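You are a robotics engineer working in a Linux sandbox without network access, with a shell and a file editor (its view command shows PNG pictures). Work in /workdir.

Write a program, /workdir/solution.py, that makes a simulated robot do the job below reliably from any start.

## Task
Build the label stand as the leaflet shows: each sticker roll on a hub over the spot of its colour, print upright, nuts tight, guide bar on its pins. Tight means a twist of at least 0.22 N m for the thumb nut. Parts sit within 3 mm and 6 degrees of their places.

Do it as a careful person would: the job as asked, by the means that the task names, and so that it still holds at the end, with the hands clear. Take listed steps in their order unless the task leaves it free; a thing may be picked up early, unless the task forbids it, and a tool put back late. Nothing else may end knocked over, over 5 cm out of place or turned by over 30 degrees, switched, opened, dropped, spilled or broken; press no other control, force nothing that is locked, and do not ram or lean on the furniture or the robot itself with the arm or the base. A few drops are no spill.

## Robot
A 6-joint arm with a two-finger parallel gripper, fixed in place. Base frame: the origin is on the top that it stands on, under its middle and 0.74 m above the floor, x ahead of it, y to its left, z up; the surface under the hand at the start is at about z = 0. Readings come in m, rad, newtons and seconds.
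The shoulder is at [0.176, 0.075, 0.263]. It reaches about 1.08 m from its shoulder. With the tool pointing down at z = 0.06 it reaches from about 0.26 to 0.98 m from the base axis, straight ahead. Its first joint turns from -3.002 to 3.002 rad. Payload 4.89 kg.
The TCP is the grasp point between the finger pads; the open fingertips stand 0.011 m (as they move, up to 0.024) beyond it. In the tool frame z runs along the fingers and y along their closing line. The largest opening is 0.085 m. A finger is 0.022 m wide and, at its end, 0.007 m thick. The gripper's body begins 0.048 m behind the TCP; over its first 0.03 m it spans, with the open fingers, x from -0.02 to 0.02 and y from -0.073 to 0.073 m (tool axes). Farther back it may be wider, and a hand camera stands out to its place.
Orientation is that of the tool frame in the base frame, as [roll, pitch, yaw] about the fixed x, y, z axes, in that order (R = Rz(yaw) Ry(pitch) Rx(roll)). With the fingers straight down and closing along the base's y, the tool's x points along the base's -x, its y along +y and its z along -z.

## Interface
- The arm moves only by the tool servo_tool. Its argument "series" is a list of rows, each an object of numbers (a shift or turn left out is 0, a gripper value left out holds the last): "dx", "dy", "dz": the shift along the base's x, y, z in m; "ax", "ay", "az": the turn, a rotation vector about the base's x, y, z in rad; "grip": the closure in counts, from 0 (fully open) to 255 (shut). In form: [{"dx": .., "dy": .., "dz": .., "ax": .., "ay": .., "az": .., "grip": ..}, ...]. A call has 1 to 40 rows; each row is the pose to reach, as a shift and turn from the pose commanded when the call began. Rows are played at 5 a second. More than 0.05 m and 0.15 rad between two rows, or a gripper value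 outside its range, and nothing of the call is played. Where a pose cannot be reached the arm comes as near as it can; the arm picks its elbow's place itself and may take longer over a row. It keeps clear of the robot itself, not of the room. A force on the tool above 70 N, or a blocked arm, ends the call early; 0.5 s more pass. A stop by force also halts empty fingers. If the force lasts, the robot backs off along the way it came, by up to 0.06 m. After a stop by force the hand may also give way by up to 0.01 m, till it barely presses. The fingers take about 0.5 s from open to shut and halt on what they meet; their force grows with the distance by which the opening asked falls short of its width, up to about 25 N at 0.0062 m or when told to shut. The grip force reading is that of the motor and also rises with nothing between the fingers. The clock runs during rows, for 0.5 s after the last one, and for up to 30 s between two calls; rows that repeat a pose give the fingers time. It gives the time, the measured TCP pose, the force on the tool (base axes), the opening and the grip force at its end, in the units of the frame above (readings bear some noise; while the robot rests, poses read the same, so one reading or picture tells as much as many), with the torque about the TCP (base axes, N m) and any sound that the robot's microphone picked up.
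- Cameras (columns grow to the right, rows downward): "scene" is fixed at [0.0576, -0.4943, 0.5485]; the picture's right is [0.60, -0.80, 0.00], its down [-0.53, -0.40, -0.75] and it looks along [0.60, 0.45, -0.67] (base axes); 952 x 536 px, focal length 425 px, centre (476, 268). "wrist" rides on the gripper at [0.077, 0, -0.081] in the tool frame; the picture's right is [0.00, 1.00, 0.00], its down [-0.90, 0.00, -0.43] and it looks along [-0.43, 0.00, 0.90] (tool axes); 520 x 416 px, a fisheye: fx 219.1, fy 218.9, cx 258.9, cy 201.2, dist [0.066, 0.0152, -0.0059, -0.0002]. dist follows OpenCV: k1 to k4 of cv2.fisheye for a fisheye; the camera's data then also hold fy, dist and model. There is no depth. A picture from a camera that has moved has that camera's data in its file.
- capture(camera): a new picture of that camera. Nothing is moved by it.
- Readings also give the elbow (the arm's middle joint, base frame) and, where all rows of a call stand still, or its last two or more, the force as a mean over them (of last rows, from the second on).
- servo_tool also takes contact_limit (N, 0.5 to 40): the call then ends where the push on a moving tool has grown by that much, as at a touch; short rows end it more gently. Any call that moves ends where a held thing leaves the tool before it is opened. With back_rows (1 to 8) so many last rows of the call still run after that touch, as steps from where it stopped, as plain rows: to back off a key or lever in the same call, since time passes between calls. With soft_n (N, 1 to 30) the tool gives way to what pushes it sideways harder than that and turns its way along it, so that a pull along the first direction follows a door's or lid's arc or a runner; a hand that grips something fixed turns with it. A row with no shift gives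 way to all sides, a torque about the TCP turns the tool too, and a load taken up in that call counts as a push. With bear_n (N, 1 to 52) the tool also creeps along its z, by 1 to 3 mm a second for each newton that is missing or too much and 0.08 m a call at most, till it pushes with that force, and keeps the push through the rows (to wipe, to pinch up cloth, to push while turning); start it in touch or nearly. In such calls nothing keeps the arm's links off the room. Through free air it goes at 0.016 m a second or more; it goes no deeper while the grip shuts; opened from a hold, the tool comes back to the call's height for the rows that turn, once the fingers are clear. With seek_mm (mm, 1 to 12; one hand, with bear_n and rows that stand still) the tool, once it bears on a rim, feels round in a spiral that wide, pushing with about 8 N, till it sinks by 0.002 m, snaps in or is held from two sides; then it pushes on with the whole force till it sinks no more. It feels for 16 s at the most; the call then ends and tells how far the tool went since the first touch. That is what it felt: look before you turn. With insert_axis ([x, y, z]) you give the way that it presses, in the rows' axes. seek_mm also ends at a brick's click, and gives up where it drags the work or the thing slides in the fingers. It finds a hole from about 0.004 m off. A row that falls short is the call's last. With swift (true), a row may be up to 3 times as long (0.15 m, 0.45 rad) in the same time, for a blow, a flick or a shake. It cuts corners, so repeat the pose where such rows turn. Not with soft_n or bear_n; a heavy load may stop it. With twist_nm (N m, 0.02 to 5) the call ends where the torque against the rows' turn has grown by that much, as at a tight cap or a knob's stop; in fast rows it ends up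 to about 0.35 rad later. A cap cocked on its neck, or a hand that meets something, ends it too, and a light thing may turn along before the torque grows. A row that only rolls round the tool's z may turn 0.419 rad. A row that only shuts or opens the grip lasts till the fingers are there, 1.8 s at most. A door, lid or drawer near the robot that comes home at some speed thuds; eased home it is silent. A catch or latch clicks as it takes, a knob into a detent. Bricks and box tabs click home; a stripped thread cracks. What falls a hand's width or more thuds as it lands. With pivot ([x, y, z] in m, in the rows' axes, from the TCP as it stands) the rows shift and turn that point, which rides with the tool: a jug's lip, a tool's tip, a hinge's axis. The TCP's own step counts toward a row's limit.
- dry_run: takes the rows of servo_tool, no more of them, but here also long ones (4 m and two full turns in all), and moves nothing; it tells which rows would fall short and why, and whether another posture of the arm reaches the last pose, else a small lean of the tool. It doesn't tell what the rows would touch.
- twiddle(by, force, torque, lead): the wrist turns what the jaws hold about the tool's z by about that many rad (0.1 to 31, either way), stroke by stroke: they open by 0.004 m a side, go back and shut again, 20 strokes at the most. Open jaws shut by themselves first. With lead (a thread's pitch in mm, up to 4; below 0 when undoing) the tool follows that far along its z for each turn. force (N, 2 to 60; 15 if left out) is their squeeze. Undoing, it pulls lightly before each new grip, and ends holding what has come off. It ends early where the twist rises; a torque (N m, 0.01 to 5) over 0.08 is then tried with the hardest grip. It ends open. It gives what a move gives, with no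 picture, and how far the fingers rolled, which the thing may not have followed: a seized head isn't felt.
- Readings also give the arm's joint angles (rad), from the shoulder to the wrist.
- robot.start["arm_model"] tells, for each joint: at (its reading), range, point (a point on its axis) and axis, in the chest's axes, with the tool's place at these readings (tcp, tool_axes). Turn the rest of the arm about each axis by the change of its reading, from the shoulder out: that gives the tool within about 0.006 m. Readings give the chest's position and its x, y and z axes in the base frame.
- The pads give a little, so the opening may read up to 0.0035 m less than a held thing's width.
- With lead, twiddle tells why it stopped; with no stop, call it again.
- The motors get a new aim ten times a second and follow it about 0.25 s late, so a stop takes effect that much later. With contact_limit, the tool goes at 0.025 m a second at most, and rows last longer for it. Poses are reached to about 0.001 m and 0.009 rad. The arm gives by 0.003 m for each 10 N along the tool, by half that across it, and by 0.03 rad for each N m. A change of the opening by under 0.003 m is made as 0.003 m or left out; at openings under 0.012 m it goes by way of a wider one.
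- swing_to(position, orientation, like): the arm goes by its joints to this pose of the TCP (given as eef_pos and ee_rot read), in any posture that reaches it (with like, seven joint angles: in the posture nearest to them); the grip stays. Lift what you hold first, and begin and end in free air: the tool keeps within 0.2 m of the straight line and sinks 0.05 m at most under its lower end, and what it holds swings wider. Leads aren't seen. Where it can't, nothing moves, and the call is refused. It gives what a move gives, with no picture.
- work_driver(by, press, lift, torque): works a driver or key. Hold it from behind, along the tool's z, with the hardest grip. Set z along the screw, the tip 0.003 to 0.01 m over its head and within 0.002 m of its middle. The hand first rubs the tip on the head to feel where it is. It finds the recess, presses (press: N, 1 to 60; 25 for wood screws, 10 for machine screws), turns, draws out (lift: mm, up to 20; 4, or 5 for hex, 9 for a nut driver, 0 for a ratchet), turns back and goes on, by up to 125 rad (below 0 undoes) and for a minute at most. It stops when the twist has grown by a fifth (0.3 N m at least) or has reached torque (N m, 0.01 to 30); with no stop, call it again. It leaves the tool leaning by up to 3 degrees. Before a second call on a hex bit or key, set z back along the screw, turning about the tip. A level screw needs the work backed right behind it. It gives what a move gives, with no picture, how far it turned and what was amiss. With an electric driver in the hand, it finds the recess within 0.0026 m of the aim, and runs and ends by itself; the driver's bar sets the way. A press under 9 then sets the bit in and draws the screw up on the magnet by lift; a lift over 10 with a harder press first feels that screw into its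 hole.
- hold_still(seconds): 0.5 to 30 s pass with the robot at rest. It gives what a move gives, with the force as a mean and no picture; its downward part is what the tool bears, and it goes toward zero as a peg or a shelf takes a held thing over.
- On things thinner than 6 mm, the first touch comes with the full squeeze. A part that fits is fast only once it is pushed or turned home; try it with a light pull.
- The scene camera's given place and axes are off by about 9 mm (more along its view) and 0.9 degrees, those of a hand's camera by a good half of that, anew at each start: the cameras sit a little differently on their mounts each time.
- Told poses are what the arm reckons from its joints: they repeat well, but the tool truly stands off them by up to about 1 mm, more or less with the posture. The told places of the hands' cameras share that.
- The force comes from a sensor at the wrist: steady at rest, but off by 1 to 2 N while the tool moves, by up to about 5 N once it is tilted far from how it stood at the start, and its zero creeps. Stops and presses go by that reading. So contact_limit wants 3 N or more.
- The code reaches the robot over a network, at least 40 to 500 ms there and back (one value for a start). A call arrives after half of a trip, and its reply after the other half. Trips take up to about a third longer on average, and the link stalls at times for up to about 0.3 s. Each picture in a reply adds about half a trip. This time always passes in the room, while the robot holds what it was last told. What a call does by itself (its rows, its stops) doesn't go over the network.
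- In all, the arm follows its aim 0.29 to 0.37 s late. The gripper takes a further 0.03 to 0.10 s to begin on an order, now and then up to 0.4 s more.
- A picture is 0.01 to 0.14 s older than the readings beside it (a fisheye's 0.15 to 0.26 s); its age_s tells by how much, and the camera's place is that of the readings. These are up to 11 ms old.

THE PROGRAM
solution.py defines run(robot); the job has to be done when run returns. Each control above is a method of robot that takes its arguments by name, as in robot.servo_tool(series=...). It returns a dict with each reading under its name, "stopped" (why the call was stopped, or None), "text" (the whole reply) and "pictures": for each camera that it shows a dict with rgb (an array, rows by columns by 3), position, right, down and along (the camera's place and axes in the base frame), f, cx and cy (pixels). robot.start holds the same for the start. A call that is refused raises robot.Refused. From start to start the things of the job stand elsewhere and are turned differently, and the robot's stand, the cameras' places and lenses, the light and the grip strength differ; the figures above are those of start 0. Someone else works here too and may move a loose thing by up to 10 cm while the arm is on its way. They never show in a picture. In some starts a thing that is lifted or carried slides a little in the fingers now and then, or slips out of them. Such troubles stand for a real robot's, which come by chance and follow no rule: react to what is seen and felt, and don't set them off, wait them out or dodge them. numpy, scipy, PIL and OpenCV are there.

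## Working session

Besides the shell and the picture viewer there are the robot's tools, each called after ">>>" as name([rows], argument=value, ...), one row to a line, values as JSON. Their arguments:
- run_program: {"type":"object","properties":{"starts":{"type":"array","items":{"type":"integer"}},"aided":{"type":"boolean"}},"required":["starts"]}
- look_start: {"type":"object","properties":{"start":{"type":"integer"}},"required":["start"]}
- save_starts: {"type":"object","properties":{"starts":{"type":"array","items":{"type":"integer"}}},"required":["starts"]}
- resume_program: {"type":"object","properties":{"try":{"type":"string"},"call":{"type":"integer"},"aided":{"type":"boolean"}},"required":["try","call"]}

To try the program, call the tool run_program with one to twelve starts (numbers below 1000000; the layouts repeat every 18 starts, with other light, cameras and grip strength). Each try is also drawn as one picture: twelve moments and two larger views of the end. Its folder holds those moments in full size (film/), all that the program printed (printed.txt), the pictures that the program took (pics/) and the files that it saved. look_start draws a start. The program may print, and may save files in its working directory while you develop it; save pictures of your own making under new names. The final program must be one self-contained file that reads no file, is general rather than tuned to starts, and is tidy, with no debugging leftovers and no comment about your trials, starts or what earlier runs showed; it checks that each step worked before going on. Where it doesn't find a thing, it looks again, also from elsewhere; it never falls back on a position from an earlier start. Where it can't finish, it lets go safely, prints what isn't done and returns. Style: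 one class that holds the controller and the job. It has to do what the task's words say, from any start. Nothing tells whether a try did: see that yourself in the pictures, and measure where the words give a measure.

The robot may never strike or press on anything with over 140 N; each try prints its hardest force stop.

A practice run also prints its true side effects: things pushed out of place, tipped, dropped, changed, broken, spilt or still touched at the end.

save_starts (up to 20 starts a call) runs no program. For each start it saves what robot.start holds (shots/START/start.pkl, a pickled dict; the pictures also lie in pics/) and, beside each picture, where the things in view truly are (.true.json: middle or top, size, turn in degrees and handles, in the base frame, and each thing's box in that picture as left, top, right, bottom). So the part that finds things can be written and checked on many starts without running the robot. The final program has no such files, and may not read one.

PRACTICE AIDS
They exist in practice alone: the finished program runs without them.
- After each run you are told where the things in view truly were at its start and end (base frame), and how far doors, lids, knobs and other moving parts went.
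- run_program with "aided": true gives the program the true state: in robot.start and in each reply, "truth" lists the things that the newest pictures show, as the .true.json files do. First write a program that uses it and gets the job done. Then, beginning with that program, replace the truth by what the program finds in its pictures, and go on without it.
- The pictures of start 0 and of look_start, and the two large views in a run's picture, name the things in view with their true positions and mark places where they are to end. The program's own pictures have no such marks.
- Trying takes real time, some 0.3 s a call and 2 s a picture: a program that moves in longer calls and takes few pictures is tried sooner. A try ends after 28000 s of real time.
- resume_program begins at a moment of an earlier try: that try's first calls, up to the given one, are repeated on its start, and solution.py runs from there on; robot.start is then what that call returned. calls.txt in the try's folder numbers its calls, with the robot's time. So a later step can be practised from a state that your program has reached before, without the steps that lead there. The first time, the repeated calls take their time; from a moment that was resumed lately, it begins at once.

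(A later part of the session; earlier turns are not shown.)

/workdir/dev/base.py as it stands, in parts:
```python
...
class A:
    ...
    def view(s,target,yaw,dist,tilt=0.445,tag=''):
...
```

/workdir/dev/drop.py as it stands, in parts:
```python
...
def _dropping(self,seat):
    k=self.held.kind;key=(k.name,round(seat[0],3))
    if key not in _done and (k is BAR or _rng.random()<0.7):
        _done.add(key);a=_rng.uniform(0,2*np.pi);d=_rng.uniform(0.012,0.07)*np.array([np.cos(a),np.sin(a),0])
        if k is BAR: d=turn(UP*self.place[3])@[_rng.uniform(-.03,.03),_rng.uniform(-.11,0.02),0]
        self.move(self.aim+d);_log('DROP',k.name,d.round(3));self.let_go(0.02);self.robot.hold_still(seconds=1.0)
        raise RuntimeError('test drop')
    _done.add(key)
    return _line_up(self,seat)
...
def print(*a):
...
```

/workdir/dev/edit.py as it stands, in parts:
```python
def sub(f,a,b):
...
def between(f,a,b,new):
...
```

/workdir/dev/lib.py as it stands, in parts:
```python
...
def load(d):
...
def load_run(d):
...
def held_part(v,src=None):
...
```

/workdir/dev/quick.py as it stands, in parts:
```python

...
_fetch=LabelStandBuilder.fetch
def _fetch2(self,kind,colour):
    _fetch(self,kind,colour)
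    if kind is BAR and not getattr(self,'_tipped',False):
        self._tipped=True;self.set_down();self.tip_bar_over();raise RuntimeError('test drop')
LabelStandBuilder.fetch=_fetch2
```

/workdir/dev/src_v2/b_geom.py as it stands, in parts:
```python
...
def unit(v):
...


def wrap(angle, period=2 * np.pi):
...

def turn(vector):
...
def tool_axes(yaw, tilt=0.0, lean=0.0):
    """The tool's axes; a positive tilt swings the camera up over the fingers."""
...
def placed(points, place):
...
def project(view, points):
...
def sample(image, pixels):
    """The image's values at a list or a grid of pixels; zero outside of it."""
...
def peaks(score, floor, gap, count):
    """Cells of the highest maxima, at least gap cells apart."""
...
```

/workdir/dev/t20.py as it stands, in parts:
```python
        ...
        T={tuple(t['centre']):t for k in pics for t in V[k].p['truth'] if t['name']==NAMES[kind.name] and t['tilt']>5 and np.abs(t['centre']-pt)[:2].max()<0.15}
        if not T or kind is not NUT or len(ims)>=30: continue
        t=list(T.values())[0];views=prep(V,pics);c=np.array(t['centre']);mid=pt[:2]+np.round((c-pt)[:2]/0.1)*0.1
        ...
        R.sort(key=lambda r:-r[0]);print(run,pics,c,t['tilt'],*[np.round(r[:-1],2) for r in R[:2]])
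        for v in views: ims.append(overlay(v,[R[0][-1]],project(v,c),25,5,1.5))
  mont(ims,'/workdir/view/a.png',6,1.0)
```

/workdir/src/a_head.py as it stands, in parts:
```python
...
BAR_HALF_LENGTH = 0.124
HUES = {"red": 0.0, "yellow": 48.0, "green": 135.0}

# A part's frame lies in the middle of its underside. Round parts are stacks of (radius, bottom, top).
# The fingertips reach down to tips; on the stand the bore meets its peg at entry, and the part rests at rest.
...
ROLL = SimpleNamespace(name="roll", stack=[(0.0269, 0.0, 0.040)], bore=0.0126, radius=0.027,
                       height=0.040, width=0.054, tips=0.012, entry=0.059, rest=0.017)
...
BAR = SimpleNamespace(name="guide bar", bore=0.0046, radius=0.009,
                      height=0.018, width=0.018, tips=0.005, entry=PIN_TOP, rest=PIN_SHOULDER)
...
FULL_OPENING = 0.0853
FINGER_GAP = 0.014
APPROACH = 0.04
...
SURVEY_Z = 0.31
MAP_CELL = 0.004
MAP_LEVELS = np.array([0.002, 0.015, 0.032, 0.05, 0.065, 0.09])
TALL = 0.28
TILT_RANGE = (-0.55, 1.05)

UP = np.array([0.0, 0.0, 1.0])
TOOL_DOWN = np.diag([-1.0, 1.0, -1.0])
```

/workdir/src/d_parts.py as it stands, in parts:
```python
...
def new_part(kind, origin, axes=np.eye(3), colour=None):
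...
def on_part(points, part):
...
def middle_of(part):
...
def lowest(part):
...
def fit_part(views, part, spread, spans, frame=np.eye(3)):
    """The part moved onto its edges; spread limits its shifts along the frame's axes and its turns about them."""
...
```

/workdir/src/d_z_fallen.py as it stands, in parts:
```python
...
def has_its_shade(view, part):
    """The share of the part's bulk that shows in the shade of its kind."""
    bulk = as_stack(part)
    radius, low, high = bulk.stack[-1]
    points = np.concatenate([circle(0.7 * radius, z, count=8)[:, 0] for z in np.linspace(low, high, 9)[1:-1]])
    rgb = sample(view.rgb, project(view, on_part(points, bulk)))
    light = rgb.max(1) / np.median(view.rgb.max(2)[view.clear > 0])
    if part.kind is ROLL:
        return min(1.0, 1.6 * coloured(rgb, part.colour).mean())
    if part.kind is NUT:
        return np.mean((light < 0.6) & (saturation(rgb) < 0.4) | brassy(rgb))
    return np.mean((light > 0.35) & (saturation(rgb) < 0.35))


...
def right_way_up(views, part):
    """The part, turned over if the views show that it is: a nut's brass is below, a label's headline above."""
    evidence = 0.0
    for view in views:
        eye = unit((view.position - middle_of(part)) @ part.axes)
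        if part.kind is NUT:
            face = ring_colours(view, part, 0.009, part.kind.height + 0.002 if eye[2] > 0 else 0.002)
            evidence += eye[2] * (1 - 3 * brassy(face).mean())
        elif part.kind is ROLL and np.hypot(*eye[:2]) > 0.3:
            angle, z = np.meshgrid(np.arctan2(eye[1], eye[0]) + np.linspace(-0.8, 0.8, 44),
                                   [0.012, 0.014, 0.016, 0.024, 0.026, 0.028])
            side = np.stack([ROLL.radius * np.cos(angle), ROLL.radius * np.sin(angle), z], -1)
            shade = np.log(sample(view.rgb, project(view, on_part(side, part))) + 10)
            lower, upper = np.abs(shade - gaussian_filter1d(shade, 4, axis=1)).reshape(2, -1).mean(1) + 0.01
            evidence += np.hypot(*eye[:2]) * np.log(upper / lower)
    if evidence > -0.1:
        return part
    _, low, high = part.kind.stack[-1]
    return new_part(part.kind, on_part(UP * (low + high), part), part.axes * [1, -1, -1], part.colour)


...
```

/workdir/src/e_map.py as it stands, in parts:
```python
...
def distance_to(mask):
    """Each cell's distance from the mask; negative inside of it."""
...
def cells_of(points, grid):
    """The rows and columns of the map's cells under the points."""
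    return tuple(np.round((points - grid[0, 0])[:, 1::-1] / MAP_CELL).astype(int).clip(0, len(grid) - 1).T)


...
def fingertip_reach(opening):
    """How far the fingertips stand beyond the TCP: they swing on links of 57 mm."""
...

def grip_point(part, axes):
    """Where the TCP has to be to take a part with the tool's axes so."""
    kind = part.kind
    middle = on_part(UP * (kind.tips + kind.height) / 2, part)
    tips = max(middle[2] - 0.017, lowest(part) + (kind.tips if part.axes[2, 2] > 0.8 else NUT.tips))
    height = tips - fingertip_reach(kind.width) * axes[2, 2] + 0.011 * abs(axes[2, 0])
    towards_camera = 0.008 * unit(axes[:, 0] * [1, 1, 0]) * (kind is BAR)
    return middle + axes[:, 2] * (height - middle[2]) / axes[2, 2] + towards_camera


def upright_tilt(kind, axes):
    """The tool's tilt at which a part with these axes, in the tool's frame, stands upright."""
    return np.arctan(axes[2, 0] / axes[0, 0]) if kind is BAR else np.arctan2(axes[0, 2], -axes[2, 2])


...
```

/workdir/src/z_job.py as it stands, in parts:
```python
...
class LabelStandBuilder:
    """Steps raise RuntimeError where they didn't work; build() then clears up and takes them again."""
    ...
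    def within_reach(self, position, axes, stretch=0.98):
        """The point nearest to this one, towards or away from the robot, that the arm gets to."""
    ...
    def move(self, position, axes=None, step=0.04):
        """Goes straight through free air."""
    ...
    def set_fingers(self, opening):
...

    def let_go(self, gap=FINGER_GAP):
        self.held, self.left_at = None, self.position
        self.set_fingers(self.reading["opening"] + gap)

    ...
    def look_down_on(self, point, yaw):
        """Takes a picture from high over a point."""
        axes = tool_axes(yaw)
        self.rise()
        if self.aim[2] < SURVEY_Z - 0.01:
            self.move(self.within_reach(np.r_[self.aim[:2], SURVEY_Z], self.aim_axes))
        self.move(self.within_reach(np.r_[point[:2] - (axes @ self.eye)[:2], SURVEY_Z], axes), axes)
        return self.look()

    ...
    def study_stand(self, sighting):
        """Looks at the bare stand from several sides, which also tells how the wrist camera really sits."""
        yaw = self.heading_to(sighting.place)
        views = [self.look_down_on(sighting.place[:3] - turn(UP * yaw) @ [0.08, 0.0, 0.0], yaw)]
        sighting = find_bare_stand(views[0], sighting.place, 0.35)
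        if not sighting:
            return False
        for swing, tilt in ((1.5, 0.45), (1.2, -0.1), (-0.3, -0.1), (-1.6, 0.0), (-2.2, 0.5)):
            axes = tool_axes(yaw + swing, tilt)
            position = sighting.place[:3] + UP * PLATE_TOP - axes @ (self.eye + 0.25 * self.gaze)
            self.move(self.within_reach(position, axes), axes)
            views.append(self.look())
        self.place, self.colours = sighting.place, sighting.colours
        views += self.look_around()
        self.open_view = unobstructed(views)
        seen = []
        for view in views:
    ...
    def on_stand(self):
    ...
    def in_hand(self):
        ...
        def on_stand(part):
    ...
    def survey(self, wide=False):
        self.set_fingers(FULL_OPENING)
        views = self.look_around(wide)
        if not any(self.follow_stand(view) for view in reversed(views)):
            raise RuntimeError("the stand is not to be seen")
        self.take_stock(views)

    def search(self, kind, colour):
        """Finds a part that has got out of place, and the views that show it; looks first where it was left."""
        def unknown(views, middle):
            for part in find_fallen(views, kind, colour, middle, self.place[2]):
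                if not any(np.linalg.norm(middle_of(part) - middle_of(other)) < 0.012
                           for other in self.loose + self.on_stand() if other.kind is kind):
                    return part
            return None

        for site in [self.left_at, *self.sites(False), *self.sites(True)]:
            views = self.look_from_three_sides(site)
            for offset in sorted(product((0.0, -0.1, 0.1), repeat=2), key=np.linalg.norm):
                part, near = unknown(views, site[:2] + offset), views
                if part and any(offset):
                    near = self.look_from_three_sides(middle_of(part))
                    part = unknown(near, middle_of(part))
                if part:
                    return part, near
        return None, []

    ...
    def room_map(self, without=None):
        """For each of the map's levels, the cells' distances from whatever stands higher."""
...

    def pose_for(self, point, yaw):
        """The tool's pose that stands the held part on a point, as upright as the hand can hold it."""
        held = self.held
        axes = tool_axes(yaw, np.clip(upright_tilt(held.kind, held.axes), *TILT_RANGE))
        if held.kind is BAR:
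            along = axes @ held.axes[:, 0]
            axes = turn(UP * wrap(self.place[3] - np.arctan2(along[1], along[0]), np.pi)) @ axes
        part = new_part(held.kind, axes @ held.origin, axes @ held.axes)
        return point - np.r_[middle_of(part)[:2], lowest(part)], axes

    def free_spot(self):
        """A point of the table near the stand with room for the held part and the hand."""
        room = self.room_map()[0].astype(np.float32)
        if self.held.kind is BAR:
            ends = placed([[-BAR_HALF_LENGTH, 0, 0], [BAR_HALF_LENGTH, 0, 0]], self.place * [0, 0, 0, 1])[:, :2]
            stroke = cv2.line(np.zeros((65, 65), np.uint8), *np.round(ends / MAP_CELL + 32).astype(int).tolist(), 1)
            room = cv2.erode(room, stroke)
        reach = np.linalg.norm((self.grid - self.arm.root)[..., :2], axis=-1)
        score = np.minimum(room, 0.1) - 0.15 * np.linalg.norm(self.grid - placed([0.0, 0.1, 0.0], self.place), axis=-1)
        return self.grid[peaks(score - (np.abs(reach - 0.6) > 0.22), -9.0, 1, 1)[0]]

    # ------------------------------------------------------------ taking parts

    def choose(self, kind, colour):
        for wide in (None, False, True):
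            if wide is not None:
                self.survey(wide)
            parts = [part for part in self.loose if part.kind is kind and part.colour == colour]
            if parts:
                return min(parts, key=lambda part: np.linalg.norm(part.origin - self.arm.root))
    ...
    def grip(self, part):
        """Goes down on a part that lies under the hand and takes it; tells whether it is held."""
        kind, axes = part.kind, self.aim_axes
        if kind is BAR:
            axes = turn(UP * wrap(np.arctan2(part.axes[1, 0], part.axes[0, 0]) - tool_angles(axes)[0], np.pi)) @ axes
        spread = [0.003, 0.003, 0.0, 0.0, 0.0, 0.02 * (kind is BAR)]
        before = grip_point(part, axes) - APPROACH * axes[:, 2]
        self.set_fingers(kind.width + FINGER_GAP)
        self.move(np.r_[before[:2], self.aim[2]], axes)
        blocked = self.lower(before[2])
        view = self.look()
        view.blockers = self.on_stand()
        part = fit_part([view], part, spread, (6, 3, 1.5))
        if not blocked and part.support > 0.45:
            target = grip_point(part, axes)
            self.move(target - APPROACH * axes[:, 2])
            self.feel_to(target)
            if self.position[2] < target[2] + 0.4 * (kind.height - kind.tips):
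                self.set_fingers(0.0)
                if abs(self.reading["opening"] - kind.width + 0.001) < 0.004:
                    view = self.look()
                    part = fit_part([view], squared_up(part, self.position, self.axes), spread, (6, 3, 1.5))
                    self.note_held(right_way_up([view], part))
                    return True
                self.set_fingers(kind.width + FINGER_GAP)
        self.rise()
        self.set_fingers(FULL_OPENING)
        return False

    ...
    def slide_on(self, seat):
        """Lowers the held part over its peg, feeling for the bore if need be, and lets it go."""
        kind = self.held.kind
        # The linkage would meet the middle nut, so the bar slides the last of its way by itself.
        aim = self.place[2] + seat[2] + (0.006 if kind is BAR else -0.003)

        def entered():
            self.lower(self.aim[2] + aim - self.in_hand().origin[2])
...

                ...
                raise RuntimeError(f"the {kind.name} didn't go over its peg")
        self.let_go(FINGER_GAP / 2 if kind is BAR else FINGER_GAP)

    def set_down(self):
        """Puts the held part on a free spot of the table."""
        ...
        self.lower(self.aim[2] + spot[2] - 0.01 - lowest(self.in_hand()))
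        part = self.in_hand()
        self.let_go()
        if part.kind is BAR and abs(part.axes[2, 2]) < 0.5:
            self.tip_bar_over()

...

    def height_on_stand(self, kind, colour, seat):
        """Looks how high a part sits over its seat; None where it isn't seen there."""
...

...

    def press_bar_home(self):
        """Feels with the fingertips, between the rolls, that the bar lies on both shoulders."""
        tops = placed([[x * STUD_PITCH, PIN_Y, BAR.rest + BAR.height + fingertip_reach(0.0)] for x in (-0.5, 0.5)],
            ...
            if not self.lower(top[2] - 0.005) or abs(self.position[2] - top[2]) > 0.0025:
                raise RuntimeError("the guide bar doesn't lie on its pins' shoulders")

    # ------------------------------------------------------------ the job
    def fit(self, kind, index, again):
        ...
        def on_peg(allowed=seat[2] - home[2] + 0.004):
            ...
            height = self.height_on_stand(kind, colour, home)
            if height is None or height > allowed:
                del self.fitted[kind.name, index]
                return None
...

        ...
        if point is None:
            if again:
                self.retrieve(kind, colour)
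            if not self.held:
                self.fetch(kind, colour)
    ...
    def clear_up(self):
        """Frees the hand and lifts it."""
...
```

View /workdir/runs/014_start14/film.png

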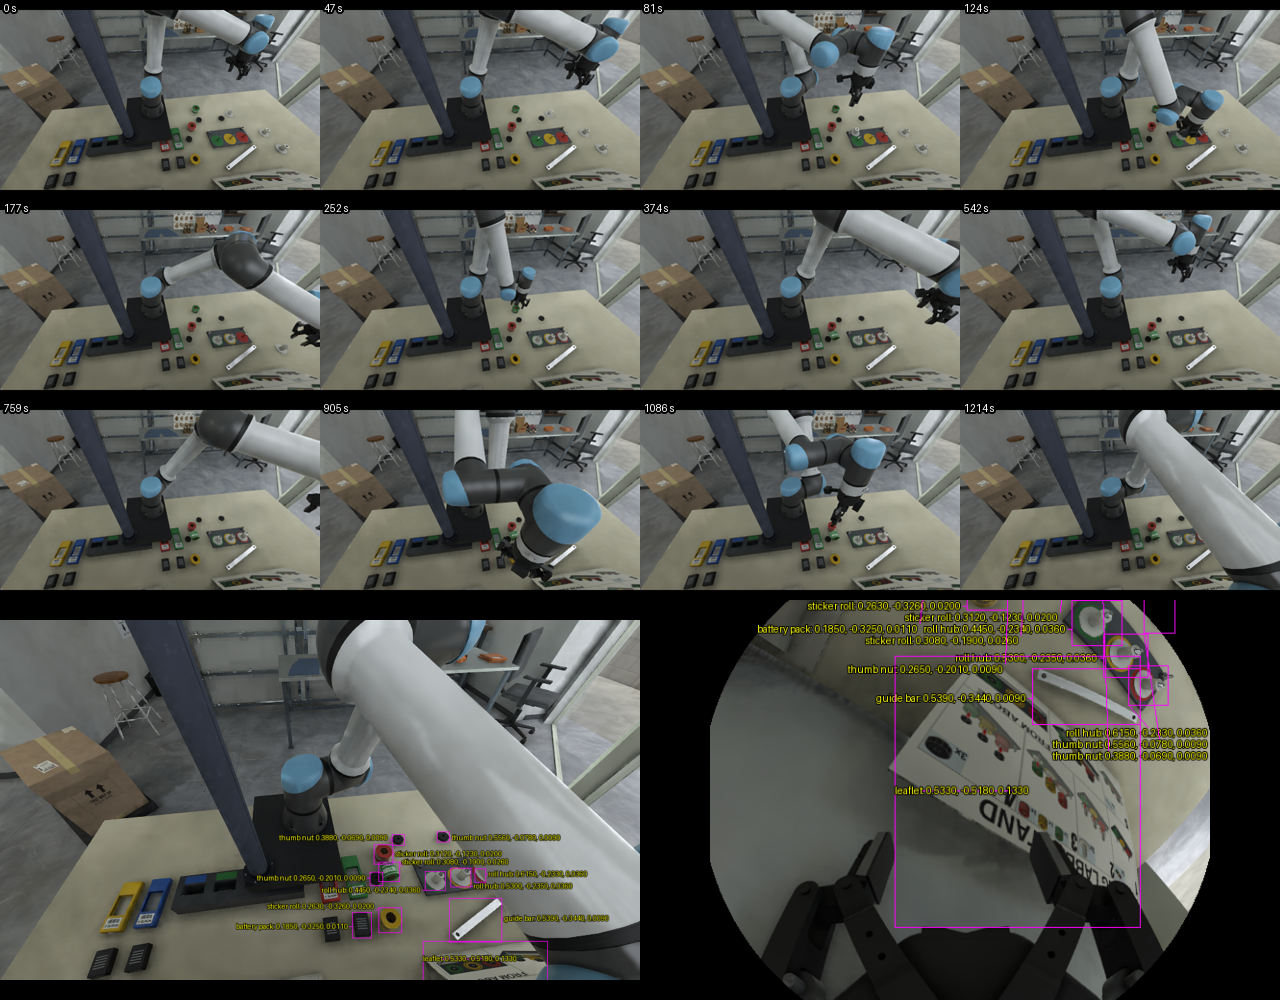

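```bash
cd /workdir && sed -i 's/if not T or kind is not NUT or len(ims)>=30/if not T or kind.name!=os.environ.get("K","nut") or len(ims)>=int(os.environ.get("N",18))/; s/project(v,c),25,5,1.5/project(v,c),31,4,1.5/' dev/t20.py && K=roll python3 dev/t20.py 014_start14; sed -n 776,786p runs/014_start9/log.txt | cut -c1-170
```

```text
014_start14 [50, 51, 52] [ 0.308 -0.19   0.026] 90 [ 0.67  1.    0.49  0.46  4.3  80.07 -5.72] [ 0.63  1.    0.43  0.47  8.24 79.72  3.85]
014_start14 [53, 54, 55] [ 0.308 -0.19   0.026] 90 [  0.53   1.     0.46   0.49   8.35  98.75 -11.49] [ 0.52  1.    0.4   0.49  7.09 98.29 -9.4 ]
014_start14 [56, 57, 58] [ 0.308 -0.19   0.026] 90 [ 0.69  0.98  0.55  0.55  1.85 89.88 -2.78] [ 0.68  0.98  0.59  0.59  1.79 89.88 -2.72]
014_start14 [59, 60, 61] [ 0.308 -0.19   0.026] 90 [ 0.66  1.    0.49  0.47  0.66 89.66 -1.38] [ 0.51  1.    0.5   0.41  4.46 71.93 -4.14]
014_start14 [80, 81, 82] [ 0.308 -0.19   0.026] 90 [ 0.64  1.    0.5   0.41  1.68 89.52 -2.69] [ 0.56  1.    0.49  0.54  8.19 72.55 -0.45]
014_start14 [100, 101, 102] [ 0.308 -0.19   0.026] 90 [ 0.57  1.    0.46  0.42  6.75 79.83  2.49] [ 0.56  1.    0.41  0.39  6.62 79.15  2.16]
  #558 capture pic174
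  #559 t1243.5 servo  [ 340.4 -230.4   60.5] [-114.7  -34.5   -0.1] F [2.4, -1.2, 1.0] op 0.0525  
  #560 t1246.5 servo {'contact_limit': 5.0} [ 330.5 -250.3   27.6] [-114.7  -34.5   -0.1] F [2.1, -0.4, 1.0] op 0.0525  
  #561 t1247.9 servo  [ 330.4 -250.5   27.8] [-114.8  -34.5   -0.1] F [2.6, -0.8, 0.5] op 0.0381  
  #562 capture pic175
> set_down
  #563 t1250.0 servo  [ 330.7 -250.5  117.5] [-114.8  -34.5   -0.1] F [3.2, -0.5, 0.6] op 0.0 stopped in row 5: the held thing left the tool; the commanded pose is  
!! set_down the nut slipped out of the fingers
  #564 t1251.4 servo  [ 330.4 -250.3  135.1] [-114.8  -34.5   -0.1] F [3.1, -1.0, 1.2] op 0.0  
  #565 t1253.2 servo  [ 330.4 -250.3  135. ] [-114.8  -34.5   -0.1] F [2.9, -1.1, 1.0] op 0.0851  
> look_from_three_sides [ 0.3307 -0.2505  0.1175]
```

View /workdir/view/a.png

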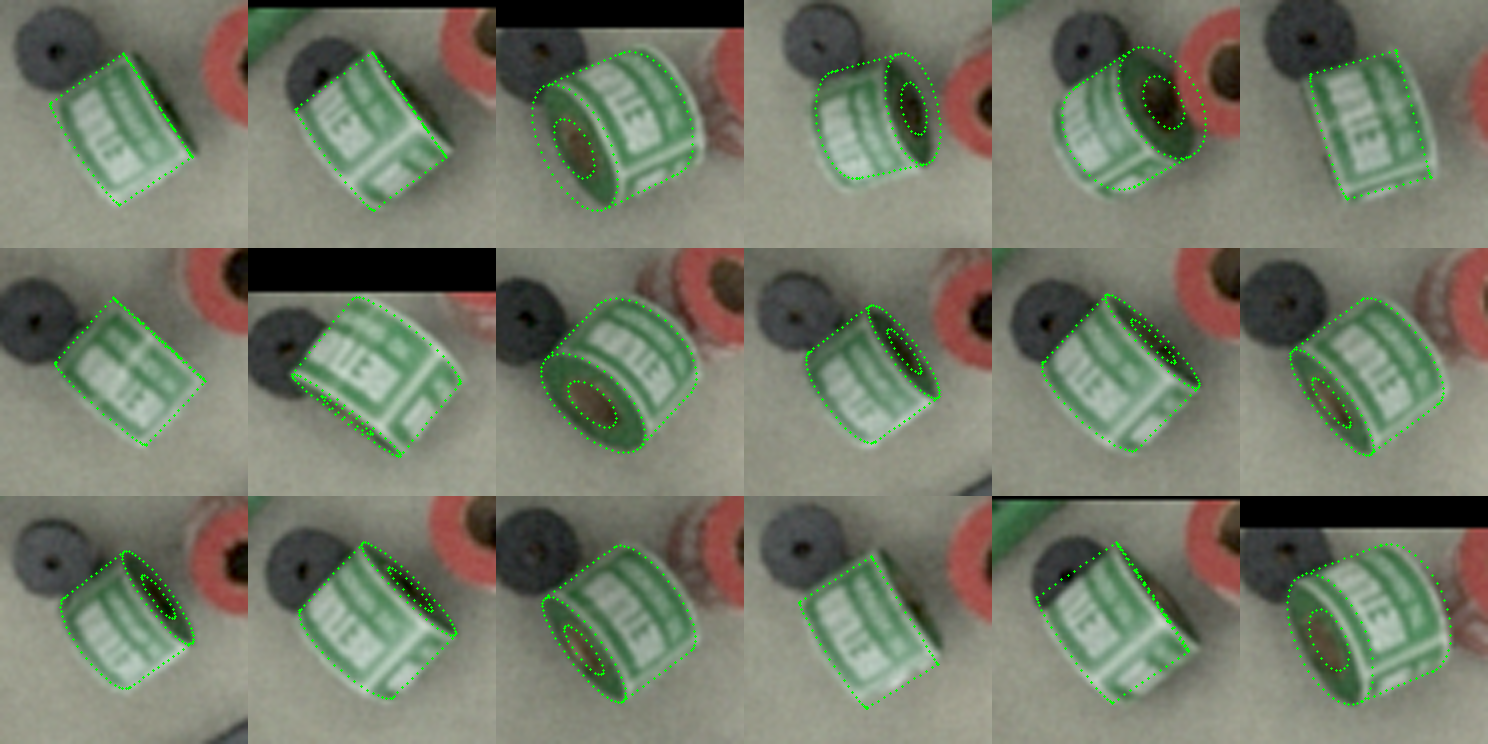

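```bash
cd /workdir && cat > dev/t22.py <<'E'
exec(open('/workdir/dev/lib.py').read())
def meas(view,part):
    eye = unit((view.position - middle_of(part)) @ part.axes)
    if np.hypot(*eye[:2])<0.3: return None
    angle, z = np.meshgrid(np.arctan2(eye[1], eye[0]) + np.linspace(-0.8, 0.8, 44),np.arange(0.004,0.0361,0.002))
    side = np.stack([ROLL.radius * np.cos(angle), ROLL.radius * np.sin(angle), z], -1)
    px=project(view, on_part(side, part))
    if sample(view.clear,px).mean()<0.9 and view.opening>0.08: return None
    shade = np.log(sample(view.rgb, px) + 10)
    hp=np.abs(shade - gaussian_filter1d(shade, 4, axis=1)).mean((1,2))+0.01
    a=np.log(hp[10:13].mean()/hp[4:7].mean())
    ink=shade[...,{'red':1,'green':0,'yellow':0}[part.colour]].mean(1)*(-1 if part.colour=='yellow' else 1)
    return np.hypot(*eye[:2]),a,ink-ink.mean()
R={}
for run in ['012_start%d'%k for k in (10,11,13,15,17,20,25)]:
    D,V=load_run(run)
    for i,v in enumerate(V):
        P=[new_part(ROLL,o,a,c) for n,o,a,c,l in V[max(i,10)].p['known'] if n=='roll' and l and np.linalg.norm(o-v.position)<0.45 and i<10]
        tag='far'
        if v.p['held'] and v.p['held'][0]=='roll': P=[held_part(v)];tag='held'
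        for p in P:
            if tag=='far': p=fit_part([v],p,[.003,.003,0,0,0,0],(3,1.5))
            m=meas(v,p)
            if m: R.setdefault((tag,p.colour),[]).append(m)
    del D,V
for k in sorted(R):
    M=R[k];I=np.array([m[2] for m in M]);b=I[:,10:13].mean(1)-I[:,4:7].mean(1)
    print(k,len(M),'hp',np.percentile([m[1] for m in M],[0,10,50]).round(2),'ink',np.percentile(b,[0,10,50]).round(2),(np.median(I,0)*100).round().astype(int))
pickle.dump(R,open('/tmp/ink.pkl','wb'))
E
python3 dev/t22.py
```

```text
('far', 'green') 33 hp [-0.05  0.17  0.33] ink [0.08 0.18 0.47] [-23 -39 -27 -12  -9 -18 -23  -2  19  25  28  31  31  32  12 -14 -12]
('far', 'red') 37 hp [-0.17  0.06  0.41] ink [-0.19  0.22  0.42] [-10 -20 -23 -15 -15 -20 -16   1  14  22  24  25  25  21   8 -11  -8]
('far', 'yellow') 34 hp [0.57 0.68 0.93] ink [0.06 0.11 0.26] [  1   1   0   4   1  -9 -12  -8   4  14  18  22  18   3 -18 -24 -25]
('held', 'green') 21 hp [0.18 0.25 0.48] ink [0.14 0.18 0.29] [ -6 -17 -16  -3   3  -9 -18  -3  18  21  20  21  18  19   3 -26 -28]
('held', 'red') 18 hp [0.5  0.54 0.66] ink [0.15 0.33 0.42] [ -2 -22 -22  -5  -3 -23 -26   3  24  24  27  28  24  27   2 -28 -29]
('held', 'yellow') 19 hp [0.66 0.77 1.11] ink [0.12 0.2  0.4 ] [-16 -16 -14  -4  -4 -14 -16 -13   8  22  24  32  31   8 -13 -14 -14]
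```

```bash
cd /workdir && python3 - <<'E'
exec(open('dev/edit.py').read())
F='src/d_z_fallen.py';J='src/z_job.py';M='src/e_map.py'
sub(F,'1.6 * coloured','2.6 * coloured')
between(F,'            shade = np.log(sample(view.rgb, project(view, on_part(side','    if evidence >','''            rgb = sample(view.rgb, project(view, on_part(side, part)))
            shade = np.log(rgb + 10)
            contrast = np.abs(shade - gaussian_filter1d(shade, 4, axis=1)).reshape(2, -1).mean(1) + 0.01
            lower, upper = contrast / (np.ptp(rgb, axis=-1).reshape(2, -1).mean(1) + 3)
            evidence += np.hypot(*eye[:2]) * np.log(upper / lower)
''')
between(M,'def grip_point','def upright_tilt','''def grip_point(part, axes):
    """Where the TCP has to be to take a part with the tool's axes so; tilted pads take it by their lower corners."""
    kind = part.kind
    middle = on_part(UP * (kind.tips + kind.height) / 2, part)
    tips = max(middle[2] - 0.017, lowest(part) + (kind.tips if part.axes[2, 2] > 0.8 else 0.0025))
    height = tips - fingertip_reach(kind.width) * axes[2, 2] + 0.011 * abs(axes[2, 0])
    middle += axes[:, 0] * np.clip(0.012 * axes[2, 0], -0.007, 0.007) * abs(part.axes[2, 2])
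    towards_camera = 0.008 * unit(axes[:, 0] * [1, 1, 0]) * (kind is BAR)
    return middle + axes[:, 2] * (height - middle[2]) / axes[2, 2] + towards_camera


''')
sub(J,'''        self.move(self.within_reach(np.r_[point[:2] - (axes @ self.eye)[:2], SURVEY_Z], axes), axes)
''','''        position = np.r_[point[:2] - (axes @ self.eye)[:2], SURVEY_Z]
        if self.place is not None:
            front = turn(UP * self.place[3])[:, 1]
            position -= front * min(0.0, (position - self.place[:3]) @ front + ROOM_BEHIND)
        self.move(self.within_reach(position, axes), axes)
''')
sub('src/a_head.py','MAP_CELL =','ROOM_BEHIND = 0.2    # the hand goes no farther behind the stand, where the leaflet and the wall are\nMAP_CELL =')
sub('src/a_head.py','TILT_RANGE = (-0.55, 1.05)\n','TILT_RANGE = (-0.55, 1.05)\nBAR_LEAN = 0.98      # let go at this lean, the bar settles on its next face\n')
sub(J,'''                if not any(np.linalg.norm(middle_of(part) - middle_of(other)) < 0.012
                           for other in self.loose + self.on_stand() if other.kind is kind):
''','''                known = any(np.linalg.norm(middle_of(part) - middle_of(other)) < 0.012
                            for other in self.loose + self.on_stand() if other.kind is kind)
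                if not known and distance_to(self.clutter >= TALL)[cells_of(middle_of(part), self.grid)] > -0.01:
''')
sub(M,'[:, 1::-1]','[..., 1::-1]')
between(J,'    def pose_for','    # ------------------------------------------------------------ taking parts','''    def pose_for(self, point, yaw):
        """The tool's pose that stands the held part on a point, as upright as the hand can hold it."""
        held = self.held
        axes = tool_axes(yaw, np.clip(upright_tilt(held.kind, held.axes), *TILT_RANGE))
        if held.kind is BAR:
            along = axes @ held.axes[:, 0]
            askew = wrap(np.arctan2(along[1], along[0]) - self.place[3], np.pi)
            axes = turn(along * BAR_LEAN if abs(held.axes[1, 2]) > 0.7 else -UP * askew) @ axes
        part = new_part(held.kind, axes @ held.origin, axes @ held.axes)
        return point - np.r_[middle_of(part)[:2], lowest(part)], axes

    def free_spot(self):
        """A point of the table near the stand with room for the held part and the hand."""
        room = np.minimum(self.room_map()[0], 0.15 if self.held.kind is BAR else 0.1)
        reach = np.linalg.norm((self.grid - self.arm.root)[..., :2], axis=-1)
        score = room - 0.15 * np.linalg.norm(self.grid - placed([0.0, 0.1, 0.0], self.place), axis=-1)
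        return self.grid[peaks(score - (np.abs(reach - 0.6) > 0.22), -9.0, 1, 1)[0]]

''')
between(J,'''        part = self.in_hand()
        self.let_go()
''','    def height_on_stand','''        if self.held.kind is BAR:
            self.move(self.position + UP * 0.003)
        self.let_go()
        self.move(self.aim - APPROACH * self.aim_axes[:, 2], step=0.006)

''')
sub(J,'''    def let_go(self, gap=FINGER_GAP):
        self.held, self.left_at = None, self.position
''','''    def let_go(self):
        gap = FINGER_GAP / 2 if self.held.kind is BAR else FINGER_GAP
        self.held, self.left_at = None, middle_of(self.in_hand())
''')
sub(J,'self.let_go(FINGER_GAP / 2 if kind is BAR else FINGER_GAP)','self.let_go()')
sub(J,'''    def press_bar_home(self):
        """Feels with the fingertips, between the rolls, that the bar lies on both shoulders."""''','''    def press_bar_home(self):
        """Presses the bar down with the fingertips, between the rolls; tells whether it lies on both shoulders."""''')
sub(J,'''                raise RuntimeError("the guide bar doesn't lie on its pins' shoulders")
''','''                return False
        return True
''')
sub(J,'''            if height is None or height > allowed:
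''','''            if height is None or height > allowed or (kind is BAR and not self.press_bar_home()):
''')
sub(J,'''        if kind is BAR:
            self.press_bar_home()
''','')
sub(J,'''        for site in [self.left_at''','''        self.set_fingers(FULL_OPENING)
        for site in [self.left_at''')
sub(J,'''            if again:
                self.retrieve''','''            if again:
                self.clear_up()
                self.retrieve''')
sub(J,'''        self.set_fingers(FULL_OPENING)
        for site in [self.left_at''','''        for site in [self.left_at''')
sub('dev/drop.py','self.let_go(0.02)','self.held,self.left_at=None,self.position;self.set_fingers(self.reading["opening"]+0.02)')
between('dev/quick.py','        self._tipped=True',None,"        self._tipped=True;h=self.held;c=middle_of(h);h.axes=h.axes@turn([np.pi/2,0,0]);h.origin=c-h.axes[:,2]*.009;self.set_down();raise RuntimeError('test drop')\n")
E
cat > dev/bar.py <<'E'

# development only: goes straight to the bar
_fit=LabelStandBuilder.fit
LabelStandBuilder.fit=lambda self,kind,index,again: _fit(self,kind,index,again) if kind is BAR else None
E
./build.sh dev/trace.py dev/quick.py dev/bar.py
sed -i 's/^    ink=shade.*/    ink=-np.log(np.ptp(sample(view.rgb,px),axis=-1).mean(1)+3)/' dev/t22.py; sed -i "s/,(np.median(I,0)\*100).round().astype(int))/,'sum',np.percentile(b+[m[1] for m in M],[0,10,50]).round(2))/" dev/t22.py; python3 dev/t22.py
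```

```text
built
('far', 'green') 33 hp [-0.05  0.17  0.33] ink [-0.07 -0.02  0.15] sum [-0.12  0.21  0.48]
('far', 'red') 37 hp [-0.17  0.06  0.41] ink [-0.23 -0.01  0.15] sum [-0.24  0.08  0.56]
('far', 'yellow') 34 hp [0.57 0.68 0.93] ink [-0.01  0.03  0.35] sum [0.56 0.72 1.31]
('held', 'green') 21 hp [0.18 0.25 0.48] ink [0.07 0.15 0.29] sum [0.29 0.52 0.76]
('held', 'red') 18 hp [0.5  0.54 0.66] ink [0.24 0.31 0.42] sum [0.83 0.86 1.08]
('held', 'yellow') 19 hp [0.66 0.77 1.11] ink [0.13 0.17 0.49] sum [0.79 0.95 1.63]
```

>>> run_program(starts=[7,12], aided=true)

```text
start 7: the program ran to its end; ended at 101 s after 57 calls; force stops 0; side effects: none; picture: runs/015_start7/film.png
truly, at the start (base frame, m): roll hub middle [0.726, -0.353, 0.023], turned 129.0 degrees; sticker roll middle [0.285, -0.136, 0.02], turned 166.0 degrees; roll hub middle [0.866, -0.262, 0.023], turned 97.0 degrees; sticker roll middle [0.294, -0.267, 0.02], turned -173.0 degrees; roll hub middle [0.713, -0.165, 0.023], turned 99.0 degrees; sticker roll middle [0.386, -0.024, 0.02], turned -11.0 degrees; guide bar middle [0.548, -0.351, 0.009], turned 161.0 degrees; thumb nut middle [0.792, -0.258, 0.009], turned 8.0 degrees; thumb nut middle [0.559, -0.039, 0.009], turned -76.0 degrees; thumb nut middle [0.414, -0.096, 0.009], turned -103.0 degrees; label stand base middle [0.53, -0.22, 0.037], turned -180.0 degrees
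truly, at the end (base frame, m): roll hub middle [0.726, -0.353, 0.023], turned 129.0 degrees; sticker roll middle [0.285, -0.136, 0.02], turned 166.0 degrees; roll hub middle [0.866, -0.262, 0.023], turned 97.0 degrees; sticker roll middle [0.294, -0.267, 0.02], turned -173.0 degrees; roll hub middle [0.713, -0.165, 0.023], turned 99.0 degrees; sticker roll middle [0.386, -0.024, 0.02], turned -11.0 degrees; guide bar middle [0.53, -0.18, 0.036], turned -180.0 degrees; thumb nut middle [0.792, -0.258, 0.009], turned 8.0 degrees; thumb nut middle [0.559, -0.039, 0.009], turned -76.0 degrees; thumb nut middle [0.414, -0.096, 0.009], turned -103.0 degrees; label stand base middle [0.53, -0.22, 0.037], turned 180.0 degrees; leaflet middle [0.548, -0.516, 0.133], turned 180.0 degrees
The label stand is built.

start 12: the program ran to its end; ended at 159 s after 79 calls; force stops 0; side effects: none; picture: runs/015_start12/film.png
truly, at the start (base frame, m): roll hub middle [0.836, -0.101, 0.023], turned -92.0 degrees; sticker roll middle [0.717, -0.075, 0.02], turned 72.0 degrees; roll hub middle [0.925, -0.129, 0.023], turned -55.0 degrees; sticker roll middle [0.527, -0.382, 0.02], turned -89.0 degrees; roll hub middle [1.031, -0.214, 0.023], turned -84.0 degrees; sticker roll middle [0.625, -0.383, 0.02], turned 117.0 degrees; guide bar middle [0.82, -0.395, 0.009], turned 176.0 degrees; thumb nut middle [0.707, -0.148, 0.009], turned -94.0 degrees; thumb nut middle [0.541, -0.304, 0.009], turned 28.0 degrees; thumb nut middle [0.515, -0.118, 0.009], turned 163.0 degrees; handheld scanner middle [0.445, -0.235, 0.011], turned -179.0 degrees; handheld scanner middle [0.36, -0.235, 0.011], turned -178.0 degrees; battery pack middle [0.435, -0.375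, 0.011], turned 176.0 degrees; battery pack middle [0.35, -0.375, 0.011], turned 179.0 degrees
truly, at the end (base frame, m): roll hub middle [0.836, -0.101, 0.023], turned -92.0 degrees; sticker roll middle [0.717, -0.075, 0.02], turned 72.0 degrees; roll hub middle [0.925, -0.129, 0.023], turned -55.0 degrees; sticker roll middle [0.527, -0.382, 0.02], turned -89.0 degrees; roll hub middle [1.031, -0.214, 0.023], turned -84.0 degrees; sticker roll middle [0.625, -0.383, 0.02], turned 117.0 degrees; guide bar middle [0.78, -0.23, 0.036], turned 180.0 degrees; thumb nut middle [0.707, -0.148, 0.009], turned -94.0 degrees; thumb nut middle [0.541, -0.304, 0.009], turned 28.0 degrees; thumb nut middle [0.515, -0.118, 0.009], turned 163.0 degrees; label stand base middle [0.78, -0.27, 0.037], turned -180.0 degrees; leaflet middle [0.739, -0.556, 0.133], turned 178.0 degrees
The label stand is built.
```

```bash
cd /workdir && python3 dev/story.py '015_*' 600; n=$(grep -n "> set_down" runs/015_start7/log.txt | head -1 | cut -d: -f1); sed -n "$((n)),$((n+12))p" runs/015_start7/log.txt | cut -c1-150
```

```text
015_start12 survey
015_start7 sed: -e expression #1, char 5: invalid usage of line address 0
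```

```bash
cd /workdir && grep -v "^  #" runs/015_start12/log.txt | grep "hover\|grip\|survey" | cut -c1-120; echo 'LabelStandBuilder.fetch=_fetch2' >> dev/quick.py && python3 - <<'E'
exec(open('dev/edit.py').read())
F='src/d_z_fallen.py'
between(F,'            rgb = sample(view.rgb, project(view, on_part(side','    if evidence >','''            shade = np.log(sample(view.rgb, project(view, on_part(side, part))) + 10)
            contrast = np.abs(shade - gaussian_filter1d(shade, 4, axis=1)).reshape(2, -1).mean(1) + 0.01
            ink = shade.reshape(2, -1).mean(1) * (-1 if part.colour in DARK_PRINT else 1)
            lower, upper = np.log(contrast) + 1.5 * ink
            evidence += np.hypot(*eye[:2]) * (upper - lower)
''')
sub('src/a_head.py','"green": 135.0}\n','"green": 135.0}\nDARK_PRINT = {"yellow"}\n')
E
./build.sh dev/trace.py dev/quick.py dev/bar.py
```

```text
> hover_over guide bar  o[ 819.9 -395.1   -0.1] z[0. 0. 1.] s0.95
> grip guide bar  o[ 820.1 -395.7   -0.1] z[0. 0. 1.] s0.98
> survey False
> hover_over guide bar  o[ 885.1 -393.    -0.1] z[0. 0. 1.] s0.90
> grip guide bar  o[ 885.2 -393.1   -0.1] z[0. 0. 1.] s0.98
built
```

>>> run_program(starts=[7,12], aided=true)

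```text
start 7: the program ran to its end; ended at 169 s after 89 calls; force stops 0; side effects: none; picture: runs/016_start7/film.png
truly, at the start (base frame, m): roll hub middle [0.726, -0.353, 0.023], turned 129.0 degrees; sticker roll middle [0.285, -0.136, 0.02], turned 166.0 degrees; roll hub middle [0.866, -0.262, 0.023], turned 97.0 degrees; sticker roll middle [0.294, -0.267, 0.02], turned -173.0 degrees; roll hub middle [0.713, -0.165, 0.023], turned 99.0 degrees; sticker roll middle [0.386, -0.024, 0.02], turned -11.0 degrees; guide bar middle [0.548, -0.351, 0.009], turned 161.0 degrees; thumb nut middle [0.792, -0.258, 0.009], turned 8.0 degrees; thumb nut middle [0.559, -0.039, 0.009], turned -76.0 degrees; thumb nut middle [0.414, -0.096, 0.009], turned -103.0 degrees; label stand base middle [0.53, -0.22, 0.037], turned -180.0 degrees
truly, at the end (base frame, m): roll hub middle [0.726, -0.353, 0.023], turned 129.0 degrees; sticker roll middle [0.285, -0.136, 0.02], turned 166.0 degrees; roll hub middle [0.866, -0.262, 0.023], turned 97.0 degrees; sticker roll middle [0.294, -0.267, 0.02], turned -173.0 degrees; roll hub middle [0.713, -0.165, 0.023], turned 99.0 degrees; sticker roll middle [0.386, -0.024, 0.02], turned -11.0 degrees; guide bar middle [0.53, -0.18, 0.036], turned 180.0 degrees; thumb nut middle [0.792, -0.258, 0.009], turned 8.0 degrees; thumb nut middle [0.559, -0.039, 0.009], turned -76.0 degrees; thumb nut middle [0.414, -0.096, 0.009], turned -103.0 degrees; label stand base middle [0.53, -0.22, 0.037], turned -180.0 degrees; leaflet middle [0.548, -0.516, 0.133], turned 180.0 degrees
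Step for the guide bar: test drop.
The label stand is built.

start 12: the program ran to its end; ended at 213 s after 98 calls; force stops 0; side effects: none; picture: runs/016_start12/film.png
truly, at the start (base frame, m): roll hub middle [0.836, -0.101, 0.023], turned -92.0 degrees; sticker roll middle [0.717, -0.075, 0.02], turned 72.0 degrees; roll hub middle [0.925, -0.129, 0.023], turned -55.0 degrees; sticker roll middle [0.527, -0.382, 0.02], turned -89.0 degrees; roll hub middle [1.031, -0.214, 0.023], turned -84.0 degrees; sticker roll middle [0.625, -0.383, 0.02], turned 117.0 degrees; guide bar middle [0.82, -0.395, 0.009], turned 176.0 degrees; thumb nut middle [0.707, -0.148, 0.009], turned -94.0 degrees; thumb nut middle [0.541, -0.304, 0.009], turned 28.0 degrees; thumb nut middle [0.515, -0.118, 0.009], turned 163.0 degrees; handheld scanner middle [0.445, -0.235, 0.011], turned -179.0 degrees; handheld scanner middle [0.36, -0.235, 0.011], turned -178.0 degrees; battery pack middle [0.435, -0.375, 0.011], turned 176.0 degrees; battery pack middle [0.35, -0.375, 0.011], turned 179.0 degrees
truly, at the end (base frame, m): roll hub middle [0.836, -0.101, 0.023], turned -92.0 degrees; sticker roll middle [0.717, -0.075, 0.02], turned 72.0 degrees; roll hub middle [0.925, -0.129, 0.023], turned -55.0 degrees; sticker roll middle [0.527, -0.382, 0.02], turned -89.0 degrees; roll hub middle [1.031, -0.214, 0.023], turned -84.0 degrees; sticker roll middle [0.625, -0.383, 0.02], turned 117.0 degrees; guide bar middle [0.78, -0.23, 0.036], turned 0.0 degrees; thumb nut middle [0.707, -0.148, 0.009], turned -94.0 degrees; thumb nut middle [0.541, -0.304, 0.009], turned 28.0 degrees; thumb nut middle [0.515, -0.118, 0.009], turned 163.0 degrees;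 label stand base middle [0.78, -0.27, 0.037], turned -180.0 degrees; leaflet middle [0.739, -0.556, 0.133], turned 178.0 degrees
Step for the guide bar: test drop.
The label stand is built.
```

```bash
cd /workdir && python3 dev/story.py '016_*' 600; n=$(grep -n "> set_down" runs/016_start7/log.txt | head -1 | cut -d: -f1); sed -n "$((n)),$((n+12))p" runs/016_start7/log.txt | cut -c1-150
```

```text
016_start12 set_down [p16 z-1 t3 s0.92]
016_start7 set_down [p16 z-0 t0 s0.89]
> set_down
  #34 t64.9 servo  [ 541.3 -348.3  150. ] [-19.3   0.    0. ] F [0.1, -0.2, -2.8] op 0.018  
> carry_over [0.7389 0.0099 0.0004]
  #35 t68.3 servo  [531.2 -94.4 150.5] [-19.3   0.    0. ] F [0.3, -1.1, -2.8] op 0.018  
  #36 t71.0 servo  [530.6 -94.6 150. ] [-19.4   0.   56.2] F [0.5, 0.4, -4.0] op 0.018  
  #37 t73.9 servo  [725.7  -3.2 150.3] [-19.4   0.   56.1] F [0.2, -0.1, -3.6] op 0.018  
  #38 t81.1 servo {'contact_limit': 5.0} [726.5  -3.2  27.6] [-19.4   0.   56.1] F [-0.3, 0.6, -1.1] op 0.018 stopped in row 33: the force on the tool
  #39 t82.4 servo  [726.3  -3.   30.4] [-19.4   0.   56.1] F [1.0, 0.8, -3.6] op 0.018  
  #40 t83.7 servo  [726.3  -3.   30.4] [-19.4   0.   56.1] F [0.4, 0.8, -1.5] op 0.0244  
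  #41 t86.2 servo  [714.9 -34.9  53. ] [-19.4   0.   56.1] F [0.6, 1.0, -1.9] op 0.0244  
!! fit test drop
  #42 t88.0 servo  [714.9 -34.8 134.9] [-19.4   0.   56.1] F [0.3, 0.8, -2.0] op 0.0244  
  #43 t89.5 servo  [714.9 -34.8 134.8] [-19.4   0.   56.1] F [-0.1, 0.9, -2.0] op 0.0848  
```

```bash
cd /workdir && grep -h "= search" runs/016_*/log.txt | cut -c1-300; python3 - <<'E'
import pickle
for r in ('016_start7','016_start12'):
    D=pickle.load(open(f'runs/{r}/data.pkl','rb'))
    print([t for t in D['pics'][16]['truth'] if t['name']=='guide bar'])
E
```

```text
= search [guide bar  o[571.   15.3  -1.2] z[-0.026  0.046  0.999] s0.92, [, , ]]  TRUE [(' bar', [0.571, 0.017, 0.009], 0), (' nut', [0.515, -0.118, 0.009], 0)]
= search [guide bar  o[744.1  20.4  -0.1] z[-0.004 -0.013  1.   ] s0.89, [, , ]]  TRUE [(' bar', [0.743, 0.02, 0.009], 0)]
[{'name': 'guide bar', 'centre': [0.743, 0.02, 0.009], 'size': [0.248, 0.018, 0.018], 'yaw': 161.0, 'tilt': 0, 'foot_top_z': [0.0, 0.018]}]
[{'name': 'guide bar', 'centre': [0.571, 0.017, 0.009], 'size': [0.248, 0.018, 0.018], 'yaw': -155.0, 'tilt': 0, 'foot_top_z': [0.0, 0.018]}]
```

```bash
cd /workdir && python3 - <<'E'
exec(open('dev/edit.py').read())
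J='src/z_job.py';M='src/e_map.py'
sub(M,'''    tips = max(middle[2] - 0.017, lowest(part) + (kind.tips if part.axes[2, 2] > 0.8 else 0.0025))
''','''    tips = max(middle[2] - 0.017, lowest(part) + (kind.tips if part.axes[2, 2] > 0.8 else 0.0025))
    if kind is BAR:     # one that lies on its side has to stand out of the fingers to be turned over
        tips = middle_of(part)[2] + (kind.tips - kind.radius if part.axes[2, 2] > 0.7 else 0.003)
''')
sub(J,'''        if self.held.kind is BAR:
            self.move(self.position + UP * 0.003)
''','')
sub('dev/quick.py','    _fetch(self,kind,colour)\n',"    BAR.tips=.005 if getattr(self,'_tipped',False) else .012\n    _fetch(self,kind,colour);BAR.tips=.005\n")
E
./build.sh dev/trace.py dev/quick.py dev/bar.py
```

```text
built
```

>>> run_program(starts=[7], aided=true)

```text
start 7: the program ran to its end; ended at 142 s after 82 calls; force stops 0; side effects: none; picture: runs/017_start7/film.png
truly, at the start (base frame, m): roll hub middle [0.726, -0.353, 0.023], turned 129.0 degrees; sticker roll middle [0.285, -0.136, 0.02], turned 166.0 degrees; roll hub middle [0.866, -0.262, 0.023], turned 97.0 degrees; sticker roll middle [0.294, -0.267, 0.02], turned -173.0 degrees; roll hub middle [0.713, -0.165, 0.023], turned 99.0 degrees; sticker roll middle [0.386, -0.024, 0.02], turned -11.0 degrees; guide bar middle [0.548, -0.351, 0.009], turned 161.0 degrees; thumb nut middle [0.792, -0.258, 0.009], turned 8.0 degrees; thumb nut middle [0.559, -0.039, 0.009], turned -76.0 degrees; thumb nut middle [0.414, -0.096, 0.009], turned -103.0 degrees; label stand base middle [0.53, -0.22, 0.037], turned -180.0 degrees
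truly, at the end (base frame, m): roll hub middle [0.726, -0.353, 0.023], turned 129.0 degrees; sticker roll middle [0.285, -0.136, 0.02], turned 166.0 degrees; roll hub middle [0.866, -0.262, 0.023], turned 97.0 degrees; sticker roll middle [0.294, -0.267, 0.02], turned -173.0 degrees; roll hub middle [0.713, -0.165, 0.023], turned 99.0 degrees; sticker roll middle [0.386, -0.024, 0.02], turned -11.0 degrees; guide bar middle [0.53, -0.181, 0.036], turned 180.0 degrees; thumb nut middle [0.792, -0.258, 0.009], turned 8.0 degrees; thumb nut middle [0.559, -0.039, 0.009], turned -76.0 degrees; thumb nut middle [0.414, -0.096, 0.009], turned -103.0 degrees; label stand base middle [0.53, -0.22, 0.037], turned 180.0 degrees; leaflet middle [0.548, -0.516, 0.133], turned 180.0 degrees
Step for the guide bar: the guide bar slipped out of the fingers.
The label stand is built.
```

```bash
cd /workdir && python3 dev/story.py '017_*' 600; n=$(grep -n "> set_down" runs/017_start7/log.txt | head -1 | cut -d: -f1); sed -n "$((n+5)),$((n+9))p" runs/017_start7/log.txt | cut -c1-150
```

```text
017_start7 set_down !sd:the guide bar slipped out of t 
  L51 !the guide bar slipped out of the fingers [p16 z-1 t0 s0.95]
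  #36 t66.5 servo  [ 541.1 -348.5  135. ] [-19.4   0.   -0.2] F [0.2, -0.5, -0.8] op 0.0852  
> fit guide bar 1 True
  #37 t68.8 servo  [ 530.7 -179.8  135. ] [-19.4   0.   -0. ] F [-0.3, -1.0, -0.2] op 0.0852  
  #38 t69.8 servo  [ 530.5 -179.9  134.8] [-19.4   0.   -0. ] F [0.0, -1.1, -0.3] op 0.0852  
  #39 capture pic13
```

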